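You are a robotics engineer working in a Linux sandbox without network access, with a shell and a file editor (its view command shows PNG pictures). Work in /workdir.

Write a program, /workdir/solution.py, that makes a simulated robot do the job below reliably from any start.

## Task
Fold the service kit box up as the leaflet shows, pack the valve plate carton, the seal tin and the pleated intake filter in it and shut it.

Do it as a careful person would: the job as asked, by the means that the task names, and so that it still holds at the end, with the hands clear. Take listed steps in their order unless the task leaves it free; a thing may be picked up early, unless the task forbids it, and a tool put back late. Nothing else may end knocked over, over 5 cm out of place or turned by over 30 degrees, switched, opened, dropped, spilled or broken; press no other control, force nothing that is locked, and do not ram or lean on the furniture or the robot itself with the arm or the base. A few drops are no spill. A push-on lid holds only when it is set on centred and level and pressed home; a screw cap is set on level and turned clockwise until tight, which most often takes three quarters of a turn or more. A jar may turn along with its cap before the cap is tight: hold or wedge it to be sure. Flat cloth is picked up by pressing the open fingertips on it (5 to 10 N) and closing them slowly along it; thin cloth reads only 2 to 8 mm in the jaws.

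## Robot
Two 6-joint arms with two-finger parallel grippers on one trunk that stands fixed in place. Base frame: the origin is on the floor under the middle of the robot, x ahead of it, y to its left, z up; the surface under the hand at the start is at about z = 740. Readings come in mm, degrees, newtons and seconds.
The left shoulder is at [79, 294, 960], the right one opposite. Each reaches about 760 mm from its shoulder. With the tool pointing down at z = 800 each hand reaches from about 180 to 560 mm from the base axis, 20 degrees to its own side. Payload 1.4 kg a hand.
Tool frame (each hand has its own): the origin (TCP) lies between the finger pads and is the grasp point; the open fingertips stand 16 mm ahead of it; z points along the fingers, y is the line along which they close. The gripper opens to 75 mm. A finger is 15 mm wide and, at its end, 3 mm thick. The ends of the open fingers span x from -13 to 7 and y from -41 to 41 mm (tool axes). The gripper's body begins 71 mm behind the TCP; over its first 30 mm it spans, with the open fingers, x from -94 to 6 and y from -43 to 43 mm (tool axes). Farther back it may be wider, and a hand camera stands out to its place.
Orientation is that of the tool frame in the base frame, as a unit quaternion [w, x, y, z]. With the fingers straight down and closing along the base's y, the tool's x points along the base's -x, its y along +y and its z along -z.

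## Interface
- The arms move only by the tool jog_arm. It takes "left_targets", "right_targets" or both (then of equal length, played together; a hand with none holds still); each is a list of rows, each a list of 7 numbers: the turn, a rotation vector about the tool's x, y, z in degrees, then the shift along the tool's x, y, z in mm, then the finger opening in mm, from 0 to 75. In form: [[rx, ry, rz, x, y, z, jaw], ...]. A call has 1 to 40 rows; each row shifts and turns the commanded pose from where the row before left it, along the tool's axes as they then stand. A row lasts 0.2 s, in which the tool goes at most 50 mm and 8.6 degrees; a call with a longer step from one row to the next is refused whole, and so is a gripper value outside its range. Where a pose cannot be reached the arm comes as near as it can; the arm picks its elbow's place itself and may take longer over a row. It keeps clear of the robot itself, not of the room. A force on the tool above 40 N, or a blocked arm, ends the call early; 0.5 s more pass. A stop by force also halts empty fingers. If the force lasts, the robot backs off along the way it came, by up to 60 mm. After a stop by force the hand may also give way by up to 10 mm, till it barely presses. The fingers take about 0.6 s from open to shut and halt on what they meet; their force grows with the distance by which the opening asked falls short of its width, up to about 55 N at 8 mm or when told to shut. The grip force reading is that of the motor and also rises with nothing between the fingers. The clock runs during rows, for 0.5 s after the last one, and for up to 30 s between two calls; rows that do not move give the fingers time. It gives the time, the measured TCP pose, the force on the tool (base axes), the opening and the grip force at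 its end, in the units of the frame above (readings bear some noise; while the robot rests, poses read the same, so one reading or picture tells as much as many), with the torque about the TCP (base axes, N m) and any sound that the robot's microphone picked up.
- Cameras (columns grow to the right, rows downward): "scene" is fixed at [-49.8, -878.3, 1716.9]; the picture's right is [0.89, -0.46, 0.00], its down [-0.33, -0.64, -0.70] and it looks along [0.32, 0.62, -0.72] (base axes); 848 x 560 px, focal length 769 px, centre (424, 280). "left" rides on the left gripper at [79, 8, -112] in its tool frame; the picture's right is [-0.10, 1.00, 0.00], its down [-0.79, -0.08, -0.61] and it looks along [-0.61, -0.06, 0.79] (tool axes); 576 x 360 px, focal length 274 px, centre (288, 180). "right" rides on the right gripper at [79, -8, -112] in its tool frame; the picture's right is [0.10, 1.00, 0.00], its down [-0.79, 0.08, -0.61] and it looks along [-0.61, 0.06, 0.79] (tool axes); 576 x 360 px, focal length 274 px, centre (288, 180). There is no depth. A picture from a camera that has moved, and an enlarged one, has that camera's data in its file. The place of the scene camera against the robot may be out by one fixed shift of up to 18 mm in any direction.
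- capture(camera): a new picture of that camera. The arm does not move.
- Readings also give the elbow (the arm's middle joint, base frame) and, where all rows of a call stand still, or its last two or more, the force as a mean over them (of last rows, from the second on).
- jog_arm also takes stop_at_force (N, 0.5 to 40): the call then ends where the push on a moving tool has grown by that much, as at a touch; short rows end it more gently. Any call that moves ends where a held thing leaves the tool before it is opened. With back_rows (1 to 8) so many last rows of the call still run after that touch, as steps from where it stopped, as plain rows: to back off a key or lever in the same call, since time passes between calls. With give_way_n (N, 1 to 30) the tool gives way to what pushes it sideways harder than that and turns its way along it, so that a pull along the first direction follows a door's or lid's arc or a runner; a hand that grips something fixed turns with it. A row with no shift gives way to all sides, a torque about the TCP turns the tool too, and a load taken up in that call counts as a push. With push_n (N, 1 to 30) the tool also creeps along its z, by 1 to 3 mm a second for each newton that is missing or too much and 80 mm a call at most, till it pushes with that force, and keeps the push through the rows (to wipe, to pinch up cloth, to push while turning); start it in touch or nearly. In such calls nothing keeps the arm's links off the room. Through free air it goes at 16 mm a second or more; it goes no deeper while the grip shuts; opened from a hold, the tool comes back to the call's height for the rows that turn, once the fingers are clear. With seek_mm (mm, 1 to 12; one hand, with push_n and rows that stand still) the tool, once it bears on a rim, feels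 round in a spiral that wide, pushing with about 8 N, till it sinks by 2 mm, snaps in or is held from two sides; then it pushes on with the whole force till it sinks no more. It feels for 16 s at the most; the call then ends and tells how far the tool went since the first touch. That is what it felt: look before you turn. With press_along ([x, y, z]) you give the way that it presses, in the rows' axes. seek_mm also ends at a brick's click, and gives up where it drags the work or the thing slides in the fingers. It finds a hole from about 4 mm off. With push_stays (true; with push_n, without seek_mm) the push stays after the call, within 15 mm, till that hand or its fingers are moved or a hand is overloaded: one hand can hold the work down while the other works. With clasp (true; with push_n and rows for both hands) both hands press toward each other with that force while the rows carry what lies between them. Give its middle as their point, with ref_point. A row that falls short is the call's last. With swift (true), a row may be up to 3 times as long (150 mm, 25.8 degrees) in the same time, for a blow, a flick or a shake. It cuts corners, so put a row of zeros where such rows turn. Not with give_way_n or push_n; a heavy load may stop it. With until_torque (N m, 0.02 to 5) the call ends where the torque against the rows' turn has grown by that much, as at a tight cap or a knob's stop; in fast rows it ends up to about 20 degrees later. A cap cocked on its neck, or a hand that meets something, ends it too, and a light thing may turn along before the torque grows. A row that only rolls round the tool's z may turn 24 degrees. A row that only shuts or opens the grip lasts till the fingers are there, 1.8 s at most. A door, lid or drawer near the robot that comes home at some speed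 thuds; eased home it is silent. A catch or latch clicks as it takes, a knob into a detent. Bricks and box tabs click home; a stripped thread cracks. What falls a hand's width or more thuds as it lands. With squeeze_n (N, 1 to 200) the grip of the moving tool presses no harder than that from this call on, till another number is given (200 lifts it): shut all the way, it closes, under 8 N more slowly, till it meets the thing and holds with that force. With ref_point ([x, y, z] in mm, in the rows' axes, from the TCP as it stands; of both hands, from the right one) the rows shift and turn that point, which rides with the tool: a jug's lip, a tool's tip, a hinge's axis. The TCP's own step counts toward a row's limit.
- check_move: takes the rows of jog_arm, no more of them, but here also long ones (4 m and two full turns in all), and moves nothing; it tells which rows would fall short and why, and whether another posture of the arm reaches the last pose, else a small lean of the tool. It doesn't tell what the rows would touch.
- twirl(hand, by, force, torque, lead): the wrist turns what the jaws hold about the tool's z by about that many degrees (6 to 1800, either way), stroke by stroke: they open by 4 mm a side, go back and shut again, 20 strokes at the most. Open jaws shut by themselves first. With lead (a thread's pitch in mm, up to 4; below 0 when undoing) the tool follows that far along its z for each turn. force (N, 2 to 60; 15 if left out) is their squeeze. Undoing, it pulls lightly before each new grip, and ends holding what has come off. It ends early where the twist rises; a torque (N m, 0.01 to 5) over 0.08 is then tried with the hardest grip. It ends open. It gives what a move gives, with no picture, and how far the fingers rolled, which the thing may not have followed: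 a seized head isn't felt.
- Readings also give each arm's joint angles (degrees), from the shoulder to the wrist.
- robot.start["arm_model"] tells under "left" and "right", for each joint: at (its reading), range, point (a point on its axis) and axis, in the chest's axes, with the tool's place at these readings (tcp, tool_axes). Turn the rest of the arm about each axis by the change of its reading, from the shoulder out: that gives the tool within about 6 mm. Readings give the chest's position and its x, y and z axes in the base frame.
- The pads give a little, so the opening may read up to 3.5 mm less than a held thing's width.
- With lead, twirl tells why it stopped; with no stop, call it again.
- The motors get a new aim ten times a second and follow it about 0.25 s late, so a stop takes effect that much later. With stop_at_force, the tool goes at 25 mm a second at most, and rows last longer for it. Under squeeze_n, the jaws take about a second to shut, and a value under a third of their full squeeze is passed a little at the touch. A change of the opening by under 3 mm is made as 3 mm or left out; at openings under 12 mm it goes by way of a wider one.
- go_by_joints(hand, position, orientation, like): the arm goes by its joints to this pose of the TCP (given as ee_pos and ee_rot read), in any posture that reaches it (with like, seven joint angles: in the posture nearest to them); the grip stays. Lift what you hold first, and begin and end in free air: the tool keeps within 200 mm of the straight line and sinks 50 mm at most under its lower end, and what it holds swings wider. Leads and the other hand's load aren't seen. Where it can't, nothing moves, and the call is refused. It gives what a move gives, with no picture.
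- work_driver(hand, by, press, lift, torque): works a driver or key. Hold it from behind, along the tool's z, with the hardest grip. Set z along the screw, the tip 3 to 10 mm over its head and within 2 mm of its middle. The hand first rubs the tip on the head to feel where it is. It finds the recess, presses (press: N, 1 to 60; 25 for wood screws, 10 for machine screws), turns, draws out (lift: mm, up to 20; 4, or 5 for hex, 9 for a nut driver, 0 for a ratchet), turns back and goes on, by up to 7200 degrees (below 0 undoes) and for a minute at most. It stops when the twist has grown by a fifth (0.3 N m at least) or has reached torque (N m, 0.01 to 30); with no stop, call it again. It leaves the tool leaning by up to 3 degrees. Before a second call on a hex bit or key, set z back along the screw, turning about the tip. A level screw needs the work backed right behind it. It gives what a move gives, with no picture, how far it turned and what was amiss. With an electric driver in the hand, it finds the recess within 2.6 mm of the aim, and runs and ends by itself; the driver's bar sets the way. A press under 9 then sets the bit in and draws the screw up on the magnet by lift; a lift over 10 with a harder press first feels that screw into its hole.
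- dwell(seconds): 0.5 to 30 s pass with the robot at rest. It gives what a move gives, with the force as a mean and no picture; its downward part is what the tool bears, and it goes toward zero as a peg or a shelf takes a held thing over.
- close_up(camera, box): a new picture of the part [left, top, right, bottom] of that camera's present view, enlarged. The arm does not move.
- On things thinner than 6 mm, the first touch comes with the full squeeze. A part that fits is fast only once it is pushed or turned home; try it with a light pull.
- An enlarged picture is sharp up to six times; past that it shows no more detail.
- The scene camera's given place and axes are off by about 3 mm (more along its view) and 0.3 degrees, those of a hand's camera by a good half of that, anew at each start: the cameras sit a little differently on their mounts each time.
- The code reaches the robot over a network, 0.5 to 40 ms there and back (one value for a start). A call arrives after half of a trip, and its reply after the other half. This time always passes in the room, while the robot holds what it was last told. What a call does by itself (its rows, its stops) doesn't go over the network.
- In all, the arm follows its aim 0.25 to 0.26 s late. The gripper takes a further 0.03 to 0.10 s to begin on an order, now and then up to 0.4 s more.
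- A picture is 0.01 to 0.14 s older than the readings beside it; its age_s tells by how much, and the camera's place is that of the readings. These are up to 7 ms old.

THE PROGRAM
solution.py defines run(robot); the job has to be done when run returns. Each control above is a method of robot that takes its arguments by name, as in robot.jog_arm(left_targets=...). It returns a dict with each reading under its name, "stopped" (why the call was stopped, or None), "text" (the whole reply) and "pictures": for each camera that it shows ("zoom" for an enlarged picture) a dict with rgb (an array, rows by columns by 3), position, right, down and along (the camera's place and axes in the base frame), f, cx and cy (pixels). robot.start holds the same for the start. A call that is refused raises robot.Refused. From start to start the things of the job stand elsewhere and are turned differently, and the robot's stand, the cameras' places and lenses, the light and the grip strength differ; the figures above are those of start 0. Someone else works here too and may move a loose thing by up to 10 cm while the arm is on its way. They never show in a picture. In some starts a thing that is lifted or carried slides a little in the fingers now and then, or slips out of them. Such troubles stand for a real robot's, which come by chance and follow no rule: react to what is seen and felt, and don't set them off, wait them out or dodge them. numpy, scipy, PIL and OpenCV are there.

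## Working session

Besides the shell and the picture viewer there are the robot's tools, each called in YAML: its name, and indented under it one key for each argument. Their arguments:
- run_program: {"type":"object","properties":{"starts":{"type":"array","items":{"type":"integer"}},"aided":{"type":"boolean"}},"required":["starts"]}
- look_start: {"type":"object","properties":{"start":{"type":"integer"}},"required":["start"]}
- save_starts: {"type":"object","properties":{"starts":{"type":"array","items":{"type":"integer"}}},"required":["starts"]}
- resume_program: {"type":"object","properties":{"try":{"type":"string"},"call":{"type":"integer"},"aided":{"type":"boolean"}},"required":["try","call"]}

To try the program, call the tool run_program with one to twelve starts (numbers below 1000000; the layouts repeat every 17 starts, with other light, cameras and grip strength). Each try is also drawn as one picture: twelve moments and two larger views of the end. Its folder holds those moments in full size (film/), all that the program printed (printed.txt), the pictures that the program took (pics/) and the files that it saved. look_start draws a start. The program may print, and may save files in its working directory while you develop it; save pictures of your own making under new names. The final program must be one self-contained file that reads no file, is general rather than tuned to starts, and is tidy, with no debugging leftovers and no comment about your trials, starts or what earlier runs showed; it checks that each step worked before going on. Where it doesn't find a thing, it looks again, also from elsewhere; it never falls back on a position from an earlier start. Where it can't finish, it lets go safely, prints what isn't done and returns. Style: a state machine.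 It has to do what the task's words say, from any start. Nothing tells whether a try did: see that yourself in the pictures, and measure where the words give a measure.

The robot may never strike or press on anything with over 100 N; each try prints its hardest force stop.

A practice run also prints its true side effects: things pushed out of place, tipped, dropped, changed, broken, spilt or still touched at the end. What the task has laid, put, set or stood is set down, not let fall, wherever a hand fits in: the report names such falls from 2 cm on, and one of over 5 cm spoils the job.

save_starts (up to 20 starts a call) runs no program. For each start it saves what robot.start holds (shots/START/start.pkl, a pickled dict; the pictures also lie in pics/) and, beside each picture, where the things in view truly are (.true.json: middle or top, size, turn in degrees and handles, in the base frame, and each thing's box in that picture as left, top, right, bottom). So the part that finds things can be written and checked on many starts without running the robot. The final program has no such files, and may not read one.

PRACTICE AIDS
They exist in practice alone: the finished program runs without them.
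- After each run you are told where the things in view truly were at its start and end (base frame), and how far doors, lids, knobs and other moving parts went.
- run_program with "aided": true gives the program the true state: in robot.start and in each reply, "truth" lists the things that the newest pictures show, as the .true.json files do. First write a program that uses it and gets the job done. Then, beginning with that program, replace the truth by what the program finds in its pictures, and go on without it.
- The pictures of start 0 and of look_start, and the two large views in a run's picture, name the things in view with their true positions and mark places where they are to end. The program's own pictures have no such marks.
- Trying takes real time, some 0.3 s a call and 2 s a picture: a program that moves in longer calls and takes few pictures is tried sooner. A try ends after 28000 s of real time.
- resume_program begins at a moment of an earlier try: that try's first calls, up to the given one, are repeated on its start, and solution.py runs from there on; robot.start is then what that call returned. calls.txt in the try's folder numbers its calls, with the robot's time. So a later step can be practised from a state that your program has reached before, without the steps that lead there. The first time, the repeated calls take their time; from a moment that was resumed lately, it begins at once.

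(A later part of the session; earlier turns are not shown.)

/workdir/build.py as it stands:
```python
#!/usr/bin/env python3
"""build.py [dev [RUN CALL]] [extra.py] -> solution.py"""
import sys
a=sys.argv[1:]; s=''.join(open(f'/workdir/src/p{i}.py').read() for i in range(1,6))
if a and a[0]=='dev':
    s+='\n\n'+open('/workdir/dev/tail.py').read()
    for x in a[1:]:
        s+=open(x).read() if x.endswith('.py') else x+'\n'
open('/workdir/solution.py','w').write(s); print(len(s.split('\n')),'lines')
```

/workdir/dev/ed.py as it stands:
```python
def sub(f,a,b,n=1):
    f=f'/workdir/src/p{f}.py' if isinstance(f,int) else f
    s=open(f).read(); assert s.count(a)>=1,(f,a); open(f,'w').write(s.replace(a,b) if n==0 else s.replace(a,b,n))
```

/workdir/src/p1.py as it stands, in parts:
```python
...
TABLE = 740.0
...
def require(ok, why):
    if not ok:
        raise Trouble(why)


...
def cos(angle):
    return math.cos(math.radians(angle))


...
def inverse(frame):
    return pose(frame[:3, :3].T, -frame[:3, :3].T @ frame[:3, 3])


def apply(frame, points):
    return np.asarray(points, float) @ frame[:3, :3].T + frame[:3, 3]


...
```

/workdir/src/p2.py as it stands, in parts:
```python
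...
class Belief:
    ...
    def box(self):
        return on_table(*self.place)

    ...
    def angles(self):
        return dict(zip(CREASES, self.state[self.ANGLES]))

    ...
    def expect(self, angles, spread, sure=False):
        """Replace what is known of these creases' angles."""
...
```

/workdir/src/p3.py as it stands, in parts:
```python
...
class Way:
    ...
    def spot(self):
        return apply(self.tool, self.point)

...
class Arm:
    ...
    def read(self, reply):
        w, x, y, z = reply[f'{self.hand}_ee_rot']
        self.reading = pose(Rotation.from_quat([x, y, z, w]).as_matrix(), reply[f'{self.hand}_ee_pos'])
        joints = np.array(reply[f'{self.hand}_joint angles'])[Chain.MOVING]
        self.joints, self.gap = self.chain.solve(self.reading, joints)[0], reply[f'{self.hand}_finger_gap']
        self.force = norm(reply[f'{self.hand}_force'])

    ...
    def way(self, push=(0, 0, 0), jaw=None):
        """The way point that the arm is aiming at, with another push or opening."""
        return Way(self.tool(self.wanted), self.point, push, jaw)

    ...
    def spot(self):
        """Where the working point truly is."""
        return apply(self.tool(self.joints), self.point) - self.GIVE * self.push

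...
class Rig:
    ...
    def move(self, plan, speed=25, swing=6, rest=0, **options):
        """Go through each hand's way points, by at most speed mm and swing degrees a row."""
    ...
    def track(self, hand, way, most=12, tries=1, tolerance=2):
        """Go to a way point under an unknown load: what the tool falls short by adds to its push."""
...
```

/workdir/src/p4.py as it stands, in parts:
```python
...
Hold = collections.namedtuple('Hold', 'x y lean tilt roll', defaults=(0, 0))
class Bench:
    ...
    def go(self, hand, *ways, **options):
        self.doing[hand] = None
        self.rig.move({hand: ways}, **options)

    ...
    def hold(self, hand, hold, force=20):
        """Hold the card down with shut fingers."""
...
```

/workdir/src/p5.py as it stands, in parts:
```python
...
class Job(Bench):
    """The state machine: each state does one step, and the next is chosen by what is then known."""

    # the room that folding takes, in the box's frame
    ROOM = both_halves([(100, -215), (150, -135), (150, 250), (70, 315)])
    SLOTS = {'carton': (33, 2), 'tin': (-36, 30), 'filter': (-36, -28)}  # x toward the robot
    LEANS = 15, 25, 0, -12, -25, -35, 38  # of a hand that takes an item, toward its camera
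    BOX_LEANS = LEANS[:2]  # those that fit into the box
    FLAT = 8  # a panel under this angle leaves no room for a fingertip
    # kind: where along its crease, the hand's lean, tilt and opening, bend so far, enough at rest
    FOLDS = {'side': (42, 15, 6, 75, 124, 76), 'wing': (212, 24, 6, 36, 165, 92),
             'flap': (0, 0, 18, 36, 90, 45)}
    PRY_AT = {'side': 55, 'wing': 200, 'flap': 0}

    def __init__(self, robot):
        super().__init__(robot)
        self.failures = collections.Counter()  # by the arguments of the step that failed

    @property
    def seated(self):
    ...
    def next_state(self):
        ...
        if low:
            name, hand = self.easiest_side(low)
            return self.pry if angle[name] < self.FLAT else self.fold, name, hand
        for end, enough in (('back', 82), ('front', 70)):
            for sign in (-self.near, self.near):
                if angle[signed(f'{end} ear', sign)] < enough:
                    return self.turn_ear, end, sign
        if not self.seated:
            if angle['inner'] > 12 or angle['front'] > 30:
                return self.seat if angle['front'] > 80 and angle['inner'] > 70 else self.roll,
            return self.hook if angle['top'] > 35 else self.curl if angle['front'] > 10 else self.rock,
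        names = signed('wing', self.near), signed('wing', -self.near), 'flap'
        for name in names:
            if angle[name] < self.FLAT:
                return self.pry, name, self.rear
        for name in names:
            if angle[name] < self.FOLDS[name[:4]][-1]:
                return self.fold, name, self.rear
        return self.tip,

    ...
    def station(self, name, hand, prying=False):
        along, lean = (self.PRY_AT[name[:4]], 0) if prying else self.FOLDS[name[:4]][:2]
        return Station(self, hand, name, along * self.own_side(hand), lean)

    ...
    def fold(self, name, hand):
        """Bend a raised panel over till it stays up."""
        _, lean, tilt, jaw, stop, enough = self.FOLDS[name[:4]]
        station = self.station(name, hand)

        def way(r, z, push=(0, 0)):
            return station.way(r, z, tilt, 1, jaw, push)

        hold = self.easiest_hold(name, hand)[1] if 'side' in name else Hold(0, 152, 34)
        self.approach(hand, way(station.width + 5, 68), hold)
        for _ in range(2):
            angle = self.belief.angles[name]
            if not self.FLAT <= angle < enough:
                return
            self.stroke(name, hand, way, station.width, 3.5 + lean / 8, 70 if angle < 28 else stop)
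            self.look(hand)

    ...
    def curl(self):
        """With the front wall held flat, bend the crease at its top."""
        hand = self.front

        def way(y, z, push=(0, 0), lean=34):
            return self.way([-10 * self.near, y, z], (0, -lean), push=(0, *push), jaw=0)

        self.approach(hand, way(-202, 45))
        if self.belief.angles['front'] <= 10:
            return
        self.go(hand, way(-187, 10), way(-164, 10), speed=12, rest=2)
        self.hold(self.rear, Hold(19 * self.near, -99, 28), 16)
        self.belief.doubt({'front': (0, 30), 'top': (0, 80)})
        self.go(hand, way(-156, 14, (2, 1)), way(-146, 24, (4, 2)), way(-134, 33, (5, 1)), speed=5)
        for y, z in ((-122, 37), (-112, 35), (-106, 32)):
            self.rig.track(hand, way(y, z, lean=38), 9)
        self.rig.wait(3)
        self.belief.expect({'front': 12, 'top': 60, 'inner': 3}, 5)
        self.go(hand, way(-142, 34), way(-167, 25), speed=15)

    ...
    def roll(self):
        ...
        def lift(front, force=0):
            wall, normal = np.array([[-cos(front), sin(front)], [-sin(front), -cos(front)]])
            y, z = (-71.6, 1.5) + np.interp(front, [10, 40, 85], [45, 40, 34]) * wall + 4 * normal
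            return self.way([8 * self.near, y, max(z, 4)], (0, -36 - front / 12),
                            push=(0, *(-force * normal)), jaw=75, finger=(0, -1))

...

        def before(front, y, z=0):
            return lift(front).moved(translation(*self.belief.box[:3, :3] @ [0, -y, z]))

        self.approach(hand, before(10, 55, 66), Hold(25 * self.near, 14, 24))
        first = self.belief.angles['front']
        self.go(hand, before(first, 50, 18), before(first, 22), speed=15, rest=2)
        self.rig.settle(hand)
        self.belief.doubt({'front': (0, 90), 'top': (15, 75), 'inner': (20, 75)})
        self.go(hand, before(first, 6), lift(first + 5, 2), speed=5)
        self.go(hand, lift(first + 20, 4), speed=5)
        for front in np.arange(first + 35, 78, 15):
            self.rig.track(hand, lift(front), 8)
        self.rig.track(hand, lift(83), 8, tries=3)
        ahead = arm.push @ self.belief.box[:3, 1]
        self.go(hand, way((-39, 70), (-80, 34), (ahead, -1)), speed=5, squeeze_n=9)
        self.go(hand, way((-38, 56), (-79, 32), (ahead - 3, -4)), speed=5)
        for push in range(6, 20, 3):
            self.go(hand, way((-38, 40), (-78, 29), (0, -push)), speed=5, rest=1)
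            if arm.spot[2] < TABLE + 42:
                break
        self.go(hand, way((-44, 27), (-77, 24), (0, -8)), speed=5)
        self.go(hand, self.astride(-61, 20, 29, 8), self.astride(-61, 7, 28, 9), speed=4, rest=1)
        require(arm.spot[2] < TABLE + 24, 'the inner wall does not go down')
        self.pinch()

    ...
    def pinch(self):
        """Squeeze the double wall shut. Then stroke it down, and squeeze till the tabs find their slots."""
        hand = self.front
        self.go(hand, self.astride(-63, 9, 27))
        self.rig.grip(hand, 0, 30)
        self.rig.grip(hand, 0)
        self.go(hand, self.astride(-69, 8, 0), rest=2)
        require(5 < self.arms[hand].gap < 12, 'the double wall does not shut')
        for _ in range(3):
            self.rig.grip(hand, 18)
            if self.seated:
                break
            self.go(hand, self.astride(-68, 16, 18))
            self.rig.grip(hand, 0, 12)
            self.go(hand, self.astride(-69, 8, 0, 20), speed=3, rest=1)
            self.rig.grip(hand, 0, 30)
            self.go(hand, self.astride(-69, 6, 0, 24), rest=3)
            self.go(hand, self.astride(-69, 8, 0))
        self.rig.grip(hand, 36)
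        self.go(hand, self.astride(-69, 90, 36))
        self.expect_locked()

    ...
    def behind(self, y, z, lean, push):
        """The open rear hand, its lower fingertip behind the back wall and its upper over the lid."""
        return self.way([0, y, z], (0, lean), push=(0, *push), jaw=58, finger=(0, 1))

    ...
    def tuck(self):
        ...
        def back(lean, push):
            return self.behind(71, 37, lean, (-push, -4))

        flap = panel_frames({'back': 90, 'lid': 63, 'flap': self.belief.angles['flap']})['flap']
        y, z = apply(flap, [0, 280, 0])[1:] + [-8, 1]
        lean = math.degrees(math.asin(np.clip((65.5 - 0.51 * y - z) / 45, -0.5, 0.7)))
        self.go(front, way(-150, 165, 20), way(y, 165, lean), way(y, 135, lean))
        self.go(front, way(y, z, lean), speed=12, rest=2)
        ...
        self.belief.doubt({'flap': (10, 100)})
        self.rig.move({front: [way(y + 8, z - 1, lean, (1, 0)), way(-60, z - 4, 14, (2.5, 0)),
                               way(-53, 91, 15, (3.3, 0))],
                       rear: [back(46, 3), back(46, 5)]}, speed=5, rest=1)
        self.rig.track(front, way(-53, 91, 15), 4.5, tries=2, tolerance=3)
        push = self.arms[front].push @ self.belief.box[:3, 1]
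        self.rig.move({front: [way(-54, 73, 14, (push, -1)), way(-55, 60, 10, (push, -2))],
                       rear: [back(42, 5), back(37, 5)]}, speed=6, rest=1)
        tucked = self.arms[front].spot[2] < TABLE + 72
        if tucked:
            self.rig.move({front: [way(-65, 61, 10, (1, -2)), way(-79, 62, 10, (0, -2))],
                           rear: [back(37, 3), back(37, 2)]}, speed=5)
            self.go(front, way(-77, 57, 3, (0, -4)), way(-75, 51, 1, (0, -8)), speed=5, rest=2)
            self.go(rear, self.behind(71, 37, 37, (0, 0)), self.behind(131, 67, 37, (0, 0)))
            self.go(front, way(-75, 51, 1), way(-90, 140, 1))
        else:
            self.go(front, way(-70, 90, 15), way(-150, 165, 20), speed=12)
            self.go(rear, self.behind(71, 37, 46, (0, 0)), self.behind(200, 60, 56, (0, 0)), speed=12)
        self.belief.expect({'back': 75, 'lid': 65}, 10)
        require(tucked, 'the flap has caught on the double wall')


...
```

```bash
cd /workdir && python - <<'E'
exec(open('dev/ed.py').read())
# tuck
sub(5,"""        tucked = self.arms[front].spot[2] < TABLE + 72
        if tucked:
            self.rig.move({front: [way(-65, 61, 10, (1, -2)), way(-79, 62, 10, (0, -2))],
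                           rear: [back(37, 3), back(37, 2)]}, speed=5)
            self.go(front, way(-77, 57, 3, (0, -4)), way(-75, 51, 1, (0, -8)), speed=5, rest=2)
            self.go(rear,""","""        if not below(68):  # the flap stands on the double wall: push it in by its edge
            self.go(front, way(-68, 72, 14), way(-71, 59, 33), speed=6, rest=1)
            self.go(front, way(-58, 58, 30, (5, -1)), way(-55, 59, 12, (4, -2)), speed=4, rest=1)
        if below(70):
            self.rig.move({front: [way(-65, 61, 10, (1, -2)), way(-79, 62, 10, (0, -2))],
                           rear: [back(37, 3), back(37, 2)]}, speed=5)
            self.go(front, way(-77, 57, 3, (0, -4)), way(-75, 51, 1, (0, -8)), speed=5, rest=2)
        if tucked := below(66):
            self.go(rear,""")
sub(5,"""            return self.behind(71, 37, lean, (-push, -4))

""","""            return self.behind(71, 37, lean, (-push, -4))

        def below(height):
            return self.arms[front].spot[2] < TABLE + height

""")
# roll
sub(5,"""        ahead = arm.push @ self.belief.box[:3, 1]
        self.go(hand, way((-39, 70), (-80, 34), (ahead, -1)), speed=5, squeeze_n=9)
        self.go(hand, way((-38, 56), (-79, 32), (ahead - 3, -4)), speed=5)
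        for push in range(6, 20, 3):
            self.go(hand, way((-38, 40), (-78, 29), (0, -push)), speed=5, rest=1)
""","""        self.go(hand, lift(86, 7.5), speed=5, rest=1)
        self.go(hand, way((-39, 70), (-80, 34), (7.5, -1)), speed=5, squeeze_n=9)
        self.go(hand, way((-38, 56), (-79, 32), (4.5, -4)), speed=5)
        for push in range(6, 20, 3):
            self.go(hand, way((-38, 40), (-78, 29), (2, -push)), speed=5, rest=1)
""")
sub(5,"self.rig.track(hand, lift(83), 8, tries=3)","self.rig.track(hand, lift(83), 8)")
sub(5,"""        require(arm.spot[2] < TABLE + 24, 'the inner wall does not go down')
""","""        _, y, z = apply(inverse(self.belief.box), arm.spot)
        require(y > -72 and z < 24, 'the inner wall does not go down')
""")
sub(5,"'top': (15, 75), 'inner': (20, 75)})","'top': (45, 75), 'inner': (20, 75)})")
sub(5,"""        require(5 < self.arms[hand].gap < 12, 'the double wall does not shut')
""","""        if self.arms[hand].gap <= 5:  # a single wall has been pinched, and so straightened
            self.belief.expect({'front': 35, 'top': 18, 'inner': 20}, 8, sure=True)
        require(5 < self.arms[hand].gap < 12, 'the double wall does not shut')
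""")
sub(5,"""            if angle['inner'] > 12 or angle['front'] > 30:
                return self.seat if angle['front'] > 80 and angle['inner'] > 70 else self.roll,
            return self.hook if angle['top'] > 35 else self.curl if angle['front'] > 10 else self.rock,
""","""            if angle['top'] <= 35:
                return self.curl if angle['front'] > 10 else self.rock,
            if angle['inner'] <= 12:
                return self.hook,
            return self.seat if angle['front'] > 80 and angle['inner'] > 70 else self.roll,
""")
sub(5,"""        self.hold(self.rear, Hold(19 * self.near, -99, 28), 16)
""","""        self.hold(self.rear, Hold(19 * self.near, -72 - 28 * cos(self.belief.angles['front']), 28), 16)
""")
# wing tilt
sub(5,"""    # kind: where along its crease, the hand's lean, tilt and opening, bend so far, enough at rest
    FOLDS = {'side': (42, 15, 6, 75, 124, 76), 'wing': (212, 24, 6, 36, 165, 92),
             'flap': (0, 0, 18, 36, 90, 45)}""","""    # kind: where along its crease; the hand's lean, tilts over and beside it, and opening;
    # how far to bend it, and what is enough at rest
    FOLDS = {'side': (42, 15, (6, 6), 75, 124, 76), 'wing': (212, 24, (6, -1), 36, 165, 92),
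             'flap': (0, 0, (18, 18), 36, 90, 45)}""")
sub(5,"_, lean, tilt, jaw, stop, enough = self.FOLDS","_, lean, tilts, jaw, stop, enough = self.FOLDS")
sub(5,"return station.way(r, z, tilt, 1, jaw, push)","return station.way(r, z, np.interp(r - station.width, [-8, 6], tilts), 1, jaw, push)")
E
python build.py dev "RESUME='112_start127'" "STOP=lambda j,name: len(Dev.troubles)>2 or Dev.states>4"
```

```text
2015 lines
```

resume_program:
  try: "112_start127"
  call: 542
  aided: true

```text
start 127: the program ran to its end; ended at 975 s after 33 calls; force stops 0; side effects: none; picture: runs/113_start127/film.png
truly, at the start (base frame, mm): service kit box middle [467.0, -16.0, 741.0], turned 166.0 degrees; valve plate carton middle [529.0, -448.0, 749.0], turned 149.0 degrees; service kit box inside top [466.0, -18.0, 743.0], turned 166.0 degrees; seal tin middle [359.0, 323.0, 750.0], turned -147.0 degrees; pleated intake filter middle [512.0, 214.0, 751.0], turned -92.0 degrees; service kit box right front ear middle [383.0, 105.0, 741.0], turned to -0.0 degrees (shut 90.0, open 0.0); service kit box right back ear middle [337.0, -82.0, 741.0], turned to 0.0 degrees (shut 90.0, open 0.0); service kit box inner wall middle [502.0, 130.0, 741.0], turned to 0.0 degrees (shut 90.0, open 0.0); service kit box wall top middle [496.0, 104.0, 741.0], turned to -0.0 degrees (shut 90.0, open 0.0); service kit box front wall middle [489.0, 77.0, 741.0], turned to -0.0 degrees (shut 90.0, open 0.0); service kit box right lid wing middle [325.0, -176.0, 741.0], turned to 0.0 degrees (shut 90.0, open 0.0); service kit box right side middle [359.0, 10.0, 741.0], turned to 0.0 degrees (shut 90.0, open 0.0); service kit box back wall middle [444.0,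 -109.0, 741.0], turned to -0.0 degrees (shut 90.0, open 0.0); service kit box lid middle [422.0, -197.0, 741.0], turned to 0.0 degrees (shut 90.0, open 0.0); service kit box left front ear middle [597.0, 52.0, 741.0], turned to -0.0 degrees (shut 90.0, open 0.0); service kit box lid flap middle [402.0, -280.0, 741.0], turned to 0.0 degrees (shut 90.0, open 0.0)
truly, at the end (base frame, mm): service kit box middle [414.0, -25.0, 741.0], turned 177.0 degrees; service kit box right back ear middle [351.0, -91.0, 766.0], turned to 89.4 degrees (shut 90.0, open 0.0); service kit box back wall middle [410.0, -98.0, 766.0], turned to 87.3 degrees (shut 90.0, open 0.0); service kit box wall top middle [417.0, 44.0, 790.0], turned to 84.6 degrees (shut 90.0, open 0.0); service kit box front wall middle [417.0, 47.0, 766.0], turned to 89.4 degrees (shut 90.0, open 0.0); service kit box right lid wing middle [335.0, -25.0, 773.0], turned to 100.0 degrees (shut 90.0, open 0.0); service kit box lid middle [413.0, -32.0, 791.0], turned to 91.5 degrees (shut 90.0, open 0.0); service kit box inner wall middle [417.0, 40.0, 767.0], turned to 94.6 degrees (shut 90.0, open 0.0); service kit box lid flap middle [417.0, 35.0, 773.0], turned to 87.9 degrees (shut 90.0, open 0.0); service kit box right side middle [327.0, -21.0, 766.0], turned to 89.1 degrees (shut 90.0, open 0.0); service kit box left side middle [501.0, -29.0, 766.0], turned to 89.1 degrees (shut 90.0, open 0.0)
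truly, parts that move: service kit box right front ear turns from 90 (shut) to 0 (open) degrees: -0 at the start, -7.2 to 137.5 on the way, 89.6 at the end; service kit box right back ear turns from 90 (shut) to 0 (open) degrees: 0 at the start, -7.2 to 154.8 on the way, 89.4 at the end; service kit box inner wall turns from 90 (shut) to 0 (open) degrees: 0 at the start, 0 to 110.3 on the way, 94.6 at the end; service kit box wall top turns from 90 (shut) to 0 (open) degrees: -0 at the start, -0 to 109.5 on the way, 84.6 at the end; service kit box front wall turns from 90 (shut) to 0 (open) degrees: -0 at the start, -0 to 90.5 on the way, 89.4 at the end; service kit box right lid wing turns from 90 (shut) to 0 (open) degrees: 0 at the start, 0 to 172 on the way, 100 at the end; service kit box right side turns from 90 (shut) to 0 (open) degrees: 0 at the start, 0 to 138 on the way, 89.1 at the end; service kit box back wall turns from 90 (shut) to 0 (open) degrees: -0 at the start, -1 to 90.5 on the way, 87.3 at the end
end: calls 575 clock 974.8 states 2
```

```bash
cd /workdir; cut -c1-170 runs/113_start127/log.txt | sed -n 8,40p
```

```text
 551 raise_back:1857 r[-1,289,109] e[-1,-1,-1] g58 | wing+=101 wing-=96
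  look 552 r 227/2 box-11,2,1
 553 raise_back:1858 r[0,291,21] e[0,1,1] g58 |
 554 raise_back:1861 r[1,69,39] e[1,-1,1] f[0,-6,-1] g58 | back=90 lid=43
 555 raise_back:1862 r[1,70,33] e[1,-1,-4] f[0,-3,-4] g58 | lid=60
 556 raise_back:1864 l[-1,-125,100] e[-1,1,-2] g0 | top=84
 557 tuck:1882 l[10,-80,138] e[2,1,3] g45 |
 558 tuck:1883 l[7,-79,104] e[-1,2,2] g45 |
 562 tuck:1886 l[6,-57,94] e[-2,-4,3] f[0,3,0] g45 r[1,70,33] e[1,-1,-4] f[0,-5,-4] g58 | lid=63 flap=84
 563 tuck:1889 l[7,-55,92] e[-1,-2,1] f[0,4,-1] g45 | flap=90
 564 tuck:1889 l[7,-53,91] e[-1,0,0] f[0,4,-2] g45 | flap=93
 565 tuck:1891 l[7,-56,65] e[-1,-1,5] f[0,4,-2] g45 r[1,72,31] e[1,1,-6] f[0,-5,-4] g58 | back=86 lid=80
 566 tuck:1897 l[5,-66,61] e[-3,13,-1] f[0,0,-2] g45 r[1,72,30] e[1,1,-7] f[0,-2,-4] g58 | lid=83
 567 tuck:1899 l[7,-70,51] e[-1,5,0] f[0,0,-8] g44 | inner=95 lid=91 flap=88
 568 tuck:1901 r[-5,131,65] e[-5,0,-2] g58 |
 569 tuck:1902 l[5,-88,138] e[-3,2,-2] g45 |
 570 park:1058 r[98,361,170] e[-2,0,0] g75 |
 571 shut:1840 wait |
 572 shut:1843 l[109,-150,203] e[0,0,3] g75 |
  look 573 l 262/1 box-9,5,1 back=87(87) lid=91(92) flap=88(88) wing+=92(100)
== 573 t=970 None
 574 withdraw:1291 l[110,-147,203] e[0,0,3] g75 |
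 575 park:1058 l[128,-396,173] e[-2,-1,3] g75 |
END 575 974.8 {'front': 89, 'top': 85, 'inner': 95, 'back': 87, 'lid': 92, 'flap': 88, 'side+': 89, 'side-': 89, 'fe+': 90, 'fe-': 90, 'be+': 89, 'be-': 89, 'wing+': 100,
```

```bash
cd /workdir; wc -l src/*.py; cat src/p5.py | sed -n 1,330p
```

```text
  234 src/p1.py
  421 src/p2.py
  321 src/p3.py
  211 src/p4.py
  724 src/p5.py
 1911 total


# ---------------------------------------------------------------- the job

class Job(Bench):
    """The state machine: each state does one step, and the next is chosen by what is then known."""

    # the room that folding takes, in the box's frame
    ROOM = both_halves([(100, -215), (150, -135), (150, 250), (70, 315)])
    SLOTS = {'carton': (33, 2), 'tin': (-36, 30), 'filter': (-36, -28)}  # x toward the robot
    LEANS = 15, 25, 0, -12, -25, -35, 38  # of a hand that takes an item, toward its camera
    BOX_LEANS = LEANS[:2]  # those that fit into the box
    FLAT = 8  # a panel under this angle leaves no room for a fingertip
    # kind: where along its crease; the hand's lean, tilts over and beside it, and opening;
    # how far to bend it, and what is enough at rest
    FOLDS = {'side': (42, 15, (6, 6), 75, 124, 76), 'wing': (212, 24, (6, -1), 36, 165, 92),
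             'flap': (0, 0, (18, 18), 36, 90, 45)}
    PRY_AT = {'side': 55, 'wing': 200, 'flap': 0}

    def __init__(self, robot):
        super().__init__(robot)
        self.failures = collections.Counter()  # by the arguments of the step that failed

    @property
    def seated(self):
        """Whether both tabs of the double wall have clicked home."""
        return self.rig.clicks >= 2

    def next_state(self):
        """The next step and its arguments, or None when all is done."""
        if not self.surveyed:
            return self.survey,
        angle = self.belief.angles
        if self.packed or self.seated and angle['back'] > 17:
            if angle['back'] < 65 and not self.at_home(False):
                return self.drag, *self.easiest_drag(['side+', 'side-'])
            for name in ITEMS:
                if name in self.items:
                    if self.in_box(self.items[name]):
                        return self.note_packed, name
                    return self.pack if self.handy(name, self.items[name], 5) else self.move_aside, name
                if name not in self.packed:
                    return self.survey,
            return None if angle['back'] > 82 and angle['lid'] > 84 else (self.shut,)
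        for name, place in self.items.items():
            if self.clearance(name, place) < 0:
                return self.move_aside, name
        low = [name for name in ('side+', 'side-') if angle[name] < self.FOLDS['side'][-1]]
        if len(low) < 2 and not self.at_home(bool(low) or self.seated):
            return self.drag, *self.easiest_drag({'side+', 'side-'} - set(low))
        if low:
            name, hand = self.easiest_side(low)
            return self.pry if angle[name] < self.FLAT else self.fold, name, hand
        for end, enough in (('back', 82), ('front', 70)):
            for sign in (-self.near, self.near):
                if angle[signed(f'{end} ear', sign)] < enough:
                    return self.turn_ear, end, sign
        if not self.seated:
            if angle['top'] <= 35:
                return self.curl if angle['front'] > 10 else self.rock,
            if angle['inner'] <= 12:
                return self.hook,
            return self.seat if angle['front'] > 80 and angle['inner'] > 70 else self.roll,
        names = signed('wing', self.near), signed('wing', -self.near), 'flap'
        for name in names:
            if angle[name] < self.FLAT:
                return self.pry, name, self.rear
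        for name in names:
            if angle[name] < self.FOLDS[name[:4]][-1]:
                return self.fold, name, self.rear
        return self.tip,

    def run(self):
        tries = collections.Counter()
        while state := self.next_state():
            step, *arguments = state
            tries[state] += 1
            if tries[state] > 7:
                print('Not done: no success with', step.__name__, *arguments, '-', self.left_to_do())
                break
            try:
                step(*arguments)
            except Trouble as trouble:
                print(step.__name__, *arguments, 'failed:', trouble)
                self.failures[tuple(arguments)] += 1
                self.recover()
        self.withdraw()

    def left_to_do(self):
        loose = [name for name in ITEMS if name not in self.packed]
        return 'the box is not shut' + (f'; not packed: {", ".join(loose)}' if loose else '')

    def withdraw(self):
        """Set down what is held, let go and take the hands away, last one that holds the card down."""
        for _ in range(3 * bool(self.put_back)):
            with contextlib.suppress(Trouble):
                self.put_back()
                break
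        self.put_back = None
        for hand in sorted(HANDS, key=lambda hand: self.doing[hand] is not None) * 2:
            with contextlib.suppress(Trouble):
                if self.doing[hand] is None:
                    arm = self.arms[hand]
                    self.go(hand, arm.way(jaw=min(75, arm.gap + 20)), rest=2, squeeze_n=200)
                self.park(hand)

    def recover(self):
        self.withdraw()
        self.belief.disturb(10, 4)
        if self.seated:
            self.expect_locked()
        with contextlib.suppress(Trouble):
            self.survey()

    # ------------------------------------------------------------ the items

    def clearance(self, name, place):
        """How far an item there is from the room that the box takes, now and on its way home."""
        corners = [apply(on_table(*box), at_height(self.ROOM, 0)) for box in (self.belief.place, self.home)]
        room = cv2.convexHull(np.vstack(corners)[:, :2].astype('f4'))
        outline = apply(on_table(*place), at_height(ITEMS[name][0], 0))
        return -max(cv2.pointPolygonTest(room, (x, y), True) for x, y, _ in outline)

    def item_way(self, place, lean, z=4, jaw=75, push=0, back=0):
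        """The hand at an item's place, its camera toward the place's x, drawn back along the fingers."""
        frame = self.lid_motion @ on_table(*place) if self.on_lid(place) else on_table(*place)
        spot = [5 - 0.15 * lean + back * sin(lean), 0, z + max(0, -10 - lean / 2) + back * cos(lean)]
        return self.way(spot, (lean, 0), (1, 0), (0, 0, -push), jaw, frame=frame)

    def easiest_grasp(self, name, place, hand, leans, any_turn=False):
        """The ease, turned place and lean of the best grasp of an item at that place."""
        others = [other[:2] for key, other in self.items.items() if key != name]
        grasps = []
        for yaw in (0, 180, *(range(10, 360, 20) if any_turn or name != 'carton' else ())):
            turned = place + [0, 0, yaw]
            fingers = apply(on_table(*turned), [(-8, 43, 0), (-8, -43, 0)])[:, :2]
            room = min([norm(finger - other) - 35 for finger in fingers for other in others] + [25])
            for lean in leans:
                ways = [self.item_way(turned, lean, z, back=back) for z, back in ((4, 0), (4, 80), (40, 40))]
                grasps.append((min(self.arms[hand].ease(*ways), room), turned, lean))
        return max(grasps, key=lambda grasp: min(grasp[0], 8 * grasp[0]) - abs(grasp[2] - 15) / 3)

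    def handy(self, name, place, least):
        """Whether an item there can be taken in a grasp that also fits into the box."""
        return self.easiest_grasp(name, place, hand_for(place), self.BOX_LEANS)[0] > least

    def sight(self, name, hand, place, lean, back=80):
        """Look at an item from just above a grasp, and note where it is."""
        self.park(opposite(hand))
        self.fly(hand, self.item_way(place, lean, back=back))
        picture = self.rig.picture(hand)
        self.belief.update(picture)
        seen = [found for found, _ in self.sightings(picture, name) if norm((found - place)[:2]) < 150]
        require(seen, f'the {name} is not where it was')
        self.items[name] = seen[0]

    def inspect(self, name):
        """Look at an item from close by. Returns the hand that does."""
        hand = hand_for(self.items[name])
        self.sight(name, hand, *self.easiest_grasp(name, self.items[name], hand, self.LEANS, True)[1:])
        return hand

    def pick(self, name, hand, leans):
        """Take an item up. Returns the hand's lean."""
        _, place, lean = self.easiest_grasp(name, self.items[name], hand, leans)
        for _ in range(4):
            self.sight(name, hand, place, lean, 45)
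            error = self.items[name] - place
            error[2] = wrap(2 * error[2]) / 2 * (name == 'carton')
            place = place + error
            if norm(error[:2]) > 25 or abs(error[2]) > 15:
                _, place, lean = self.easiest_grasp(name, place, hand, leans)
            elif norm(error[:2]) < 10:
                break
        else:
            raise Trouble(f'the {name} does not keep its place')
        self.go(hand, self.item_way(place, lean, back=32), rest=2)
        self.rig.settle(hand)
        self.go(hand, self.item_way(place, lean), speed=10, rest=1)
        gap = self.rig.grip(hand, 0, 15)
        require(abs(gap - ITEMS[name][2] + 2) < 6, f'the fingers missed the {name}')
        place = np.r_[max(place[0], STAND[1, 0] + 62), place[1:]]  # out from under the stand
        self.put_back = lambda: self.set_down(name, hand, place, lean)
        self.go(hand, self.item_way(place, lean, 16, 0), self.item_way(place, lean, 20, 0, back=45))
        return lean

    def set_down(self, name, hand, place, lean):
        """Carry the item to a place on the table or in the box, lower it and let go."""
        arm, width, boxed = self.arms[hand], ITEMS[name][2], self.in_box(place)

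        def way(z, jaw=0, push=0):
            return self.item_way(place, lean, z + CARD * boxed, jaw, push)

        require(arm.gap > width - 8, f'the {name} has slipped out')
        self.fly(hand, way(59 if boxed else 25), speed=28)
        self.rig.settle(hand)
        self.go(hand, way(12), speed=9)
        self.go(hand, way(2, push=3), speed=4, rest=1)
        require(arm.gap > width - 8, f'the {name} has slipped out')
        require(arm.spot[2] < way(28).spot[2], f'the {name} rests on something')
        self.put_back, jaw = None, arm.gap + 11
        self.rig.grip(hand, jaw)
        self.go(hand, way(30, jaw), way(72, jaw), speed=15)
        self.go(hand, way(88, 75), rest=2)

    def free_places(self, name, hand, least):
        """The nearest places on a hand's side, on bare mat and clear of the box's room and the items."""
        bare = cv2.morphologyEx(self.bare.astype('u1'), cv2.MORPH_CLOSE, np.ones((9, 9)))
        margin = 10 * cv2.distanceTransform(np.pad(bare, 1), cv2.DIST_L2, 3)[1:-1, 1:-1]
        others = [other[:2] for key, other in self.items.items() if key != name]
        places = [np.array([x, y, 0]) for x, y, _ in self.GRID[::2, ::2][margin[::2, ::2] >= least]]
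        places = [place for place in places if place[0] < 540 and hand_for(place) == hand
                  and self.clearance(name, place) > least - 37
                  and all(norm(other - place[:2]) > least + 35 for other in others)]
        return sorted(places, key=lambda place: norm((place - self.items[name])[:2]))[:50]

    def move_aside(self, name):
        """Move an item to a handy place outside the room that the folding takes."""
        def ease(option):
            return min(10, self.easiest_grasp(name, self.items[name], option[1], option[2:])[0])

        own = self.inspect(name)
        options = itertools.product((55, 45), (own, opposite(own)), self.LEANS)
        for margin, hand, lean in sorted(options, key=ease, reverse=True):
            for place in self.free_places(name, hand, margin):
                ease_there, place, _ = self.easiest_grasp(name, place, hand, [lean])
                if ease_there > 8 and self.handy(name, place, 12):
                    self.pick(name, hand, [lean])
                    self.set_down(name, hand, place, lean)
                    self.items[name] = place
                    return
        raise Trouble(f'there is no free place for the {name}')

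    def pack(self, name):
        hand, (x, y) = self.inspect(name), self.SLOTS[name]
        slot = pose(turn([0, 0, 90 * self.own_side(hand)]), [self.near * x, y, 0])
        lean = self.pick(name, hand, self.BOX_LEANS)
        self.hover(hand, self.item_way(place_of(self.belief.box @ slot), lean, 75, 0))
        place = place_of(self.belief.box @ slot)
        self.set_down(name, hand, place, lean)
        self.items[name] = place
        self.note_packed(name)
        self.look(hand)

    def note_packed(self, name):
        self.packed[name] = apply(inverse(self.belief.box), [*self.items.pop(name)[:2], TABLE])

    # ------------------------------------------------------------ sides, wings and flap

    def station(self, name, hand, prying=False):
        along, lean = (self.PRY_AT[name[:4]], 0) if prying else self.FOLDS[name[:4]][:2]
        return Station(self, hand, name, along * self.own_side(hand), lean)

    def easiest_hold(self, name, hand):
        """The ease and the way of holding the bottom down clear of a hand that folds a side."""
        station, other = self.station(name, hand), opposite(hand)
        sweep = [station.way(r, z, 6, 1, 75) for r, z in ((58, 68), (45, 10), (20, 38), (-25, 30))]
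        forearm = np.vstack([self.arms[hand].forearm(way) for way in sweep])
        ears = [apply(self.belief.box @ panel_frames({name: angle})[name],
                      [(133 * station.out[0], y, 0) for y in range(-127, 128, 10)])
                for angle in range(70, 140, 10)]

        def ease(hold):
            way = self.holding_way(other, hold, 3, 20)
            room = min(*map(way.room_from, sweep), way.room(np.vstack(ears)),
                       cdist(self.arms[other].forearm(way), forearm).min() - 120)
            reach = self.arms[other].ease(way, self.holding_way(other, hold, 75))
            return min(reach, room - 12, 7) - hold.lean / 100

        holds = [Hold(x * self.near, y * self.own_side(other), lean, tilt, roll)
                 for roll in (0, 45) for y, lean in ((32, 26), (44, 26), (38, 35), (44, 44))
                 for tilt in (0, 12, -12, 24) for x in (8, 28)]
        hold = max(holds, key=ease)
        return ease(hold), hold

    def easiest_side(self, names):
        def ease(name, hand):
            flat, leaning = self.station(name, hand, True), self.station(name, hand)
            ways = [flat.way(-20, z, tilt, -1, 75) for z, tilt in ((3, 4), (25, 4), (3, -22))]
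            ways += [leaning.way(r, z, 6, 1, 75) for r, z in ((60, 5), (60, 65), (-20, 27))]
            ease = min(self.arms[hand].ease(*ways), self.easiest_hold(name, hand)[0])
            return ease - 3 * self.failures[name, hand]

        return max(itertools.product(names, (self.rear, self.front)), key=lambda pair: ease(*pair))

    def pry(self, name, hand):
        """Pinch between a panel's edge and the card behind its crease, and tip the edge up."""
        station, arm = self.station(name, hand, True), self.arms[hand]
        width, r = station.width, station.width + 6 - 75
        self.approach(hand, station.way(r, 25, 4, -1, 75))
        if self.belief.angles[name] >= self.FLAT:
            return
        self.go(hand, station.way(r, 9, 4, -1, 75), rest=2)
        self.rig.settle(hand)
        self.go(hand, *[station.way(r, 3, 4, -1, 75, (0, -f)) for f in (0, 5)], speed=3, rest=1)
        self.go(hand, station.way(r, 3, 4, -1, 75, (0, -12)))
        self.go(hand, station.way(r, 3, 3.5, -1, 75, (-4, -20)))
        self.belief.doubt({name: (0, 45)})
        self.rig.grip(hand, 0, 11)
        lifted = 0
        for angle in range(0, 36, 5):
            if arm.gap < width - 4:
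                break
            out, up = width * cos(angle), width * sin(angle)
            r = min(0, out - math.sqrt(arm.gap ** 2 - up ** 2))
            way = station.way(r, 3, -slope(up - 3, out - r), -1, 0, (-4, -25), arm.gap)
            if arm.solve(way.tool, arm.wanted)[1] > 4:
                break
            self.go(hand, way, squeeze_n=14)
            lifted = angle
        self.rig.wait(1)
        self.belief.expect({name: max(0, 0.6 * (lifted - 12))}, 6)
        self.belief.disturb(1.5, 0.7)
        self.go(hand, station.way(r - 5, 25, -6, -1, 75), squeeze_n=200)

    def fold(self, name, hand):
        """Bend a raised panel over till it stays up."""
        _, lean, tilts, jaw, stop, enough = self.FOLDS[name[:4]]
        station = self.station(name, hand)

        def way(r, z, push=(0, 0)):
            return station.way(r, z, np.interp(r - station.width, [-8, 6], tilts), 1, jaw, push)

        hold = self.easiest_hold(name, hand)[1] if 'side' in name else Hold(0, 152, 34)
        self.approach(hand, way(station.width + 5, 68), hold)
        for _ in range(2):
            angle = self.belief.angles[name]
            if not self.FLAT <= angle < enough:
                return
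            self.stroke(name, hand, way, station.width, 3.5 + lean / 8, 70 if angle < 28 else stop)
```

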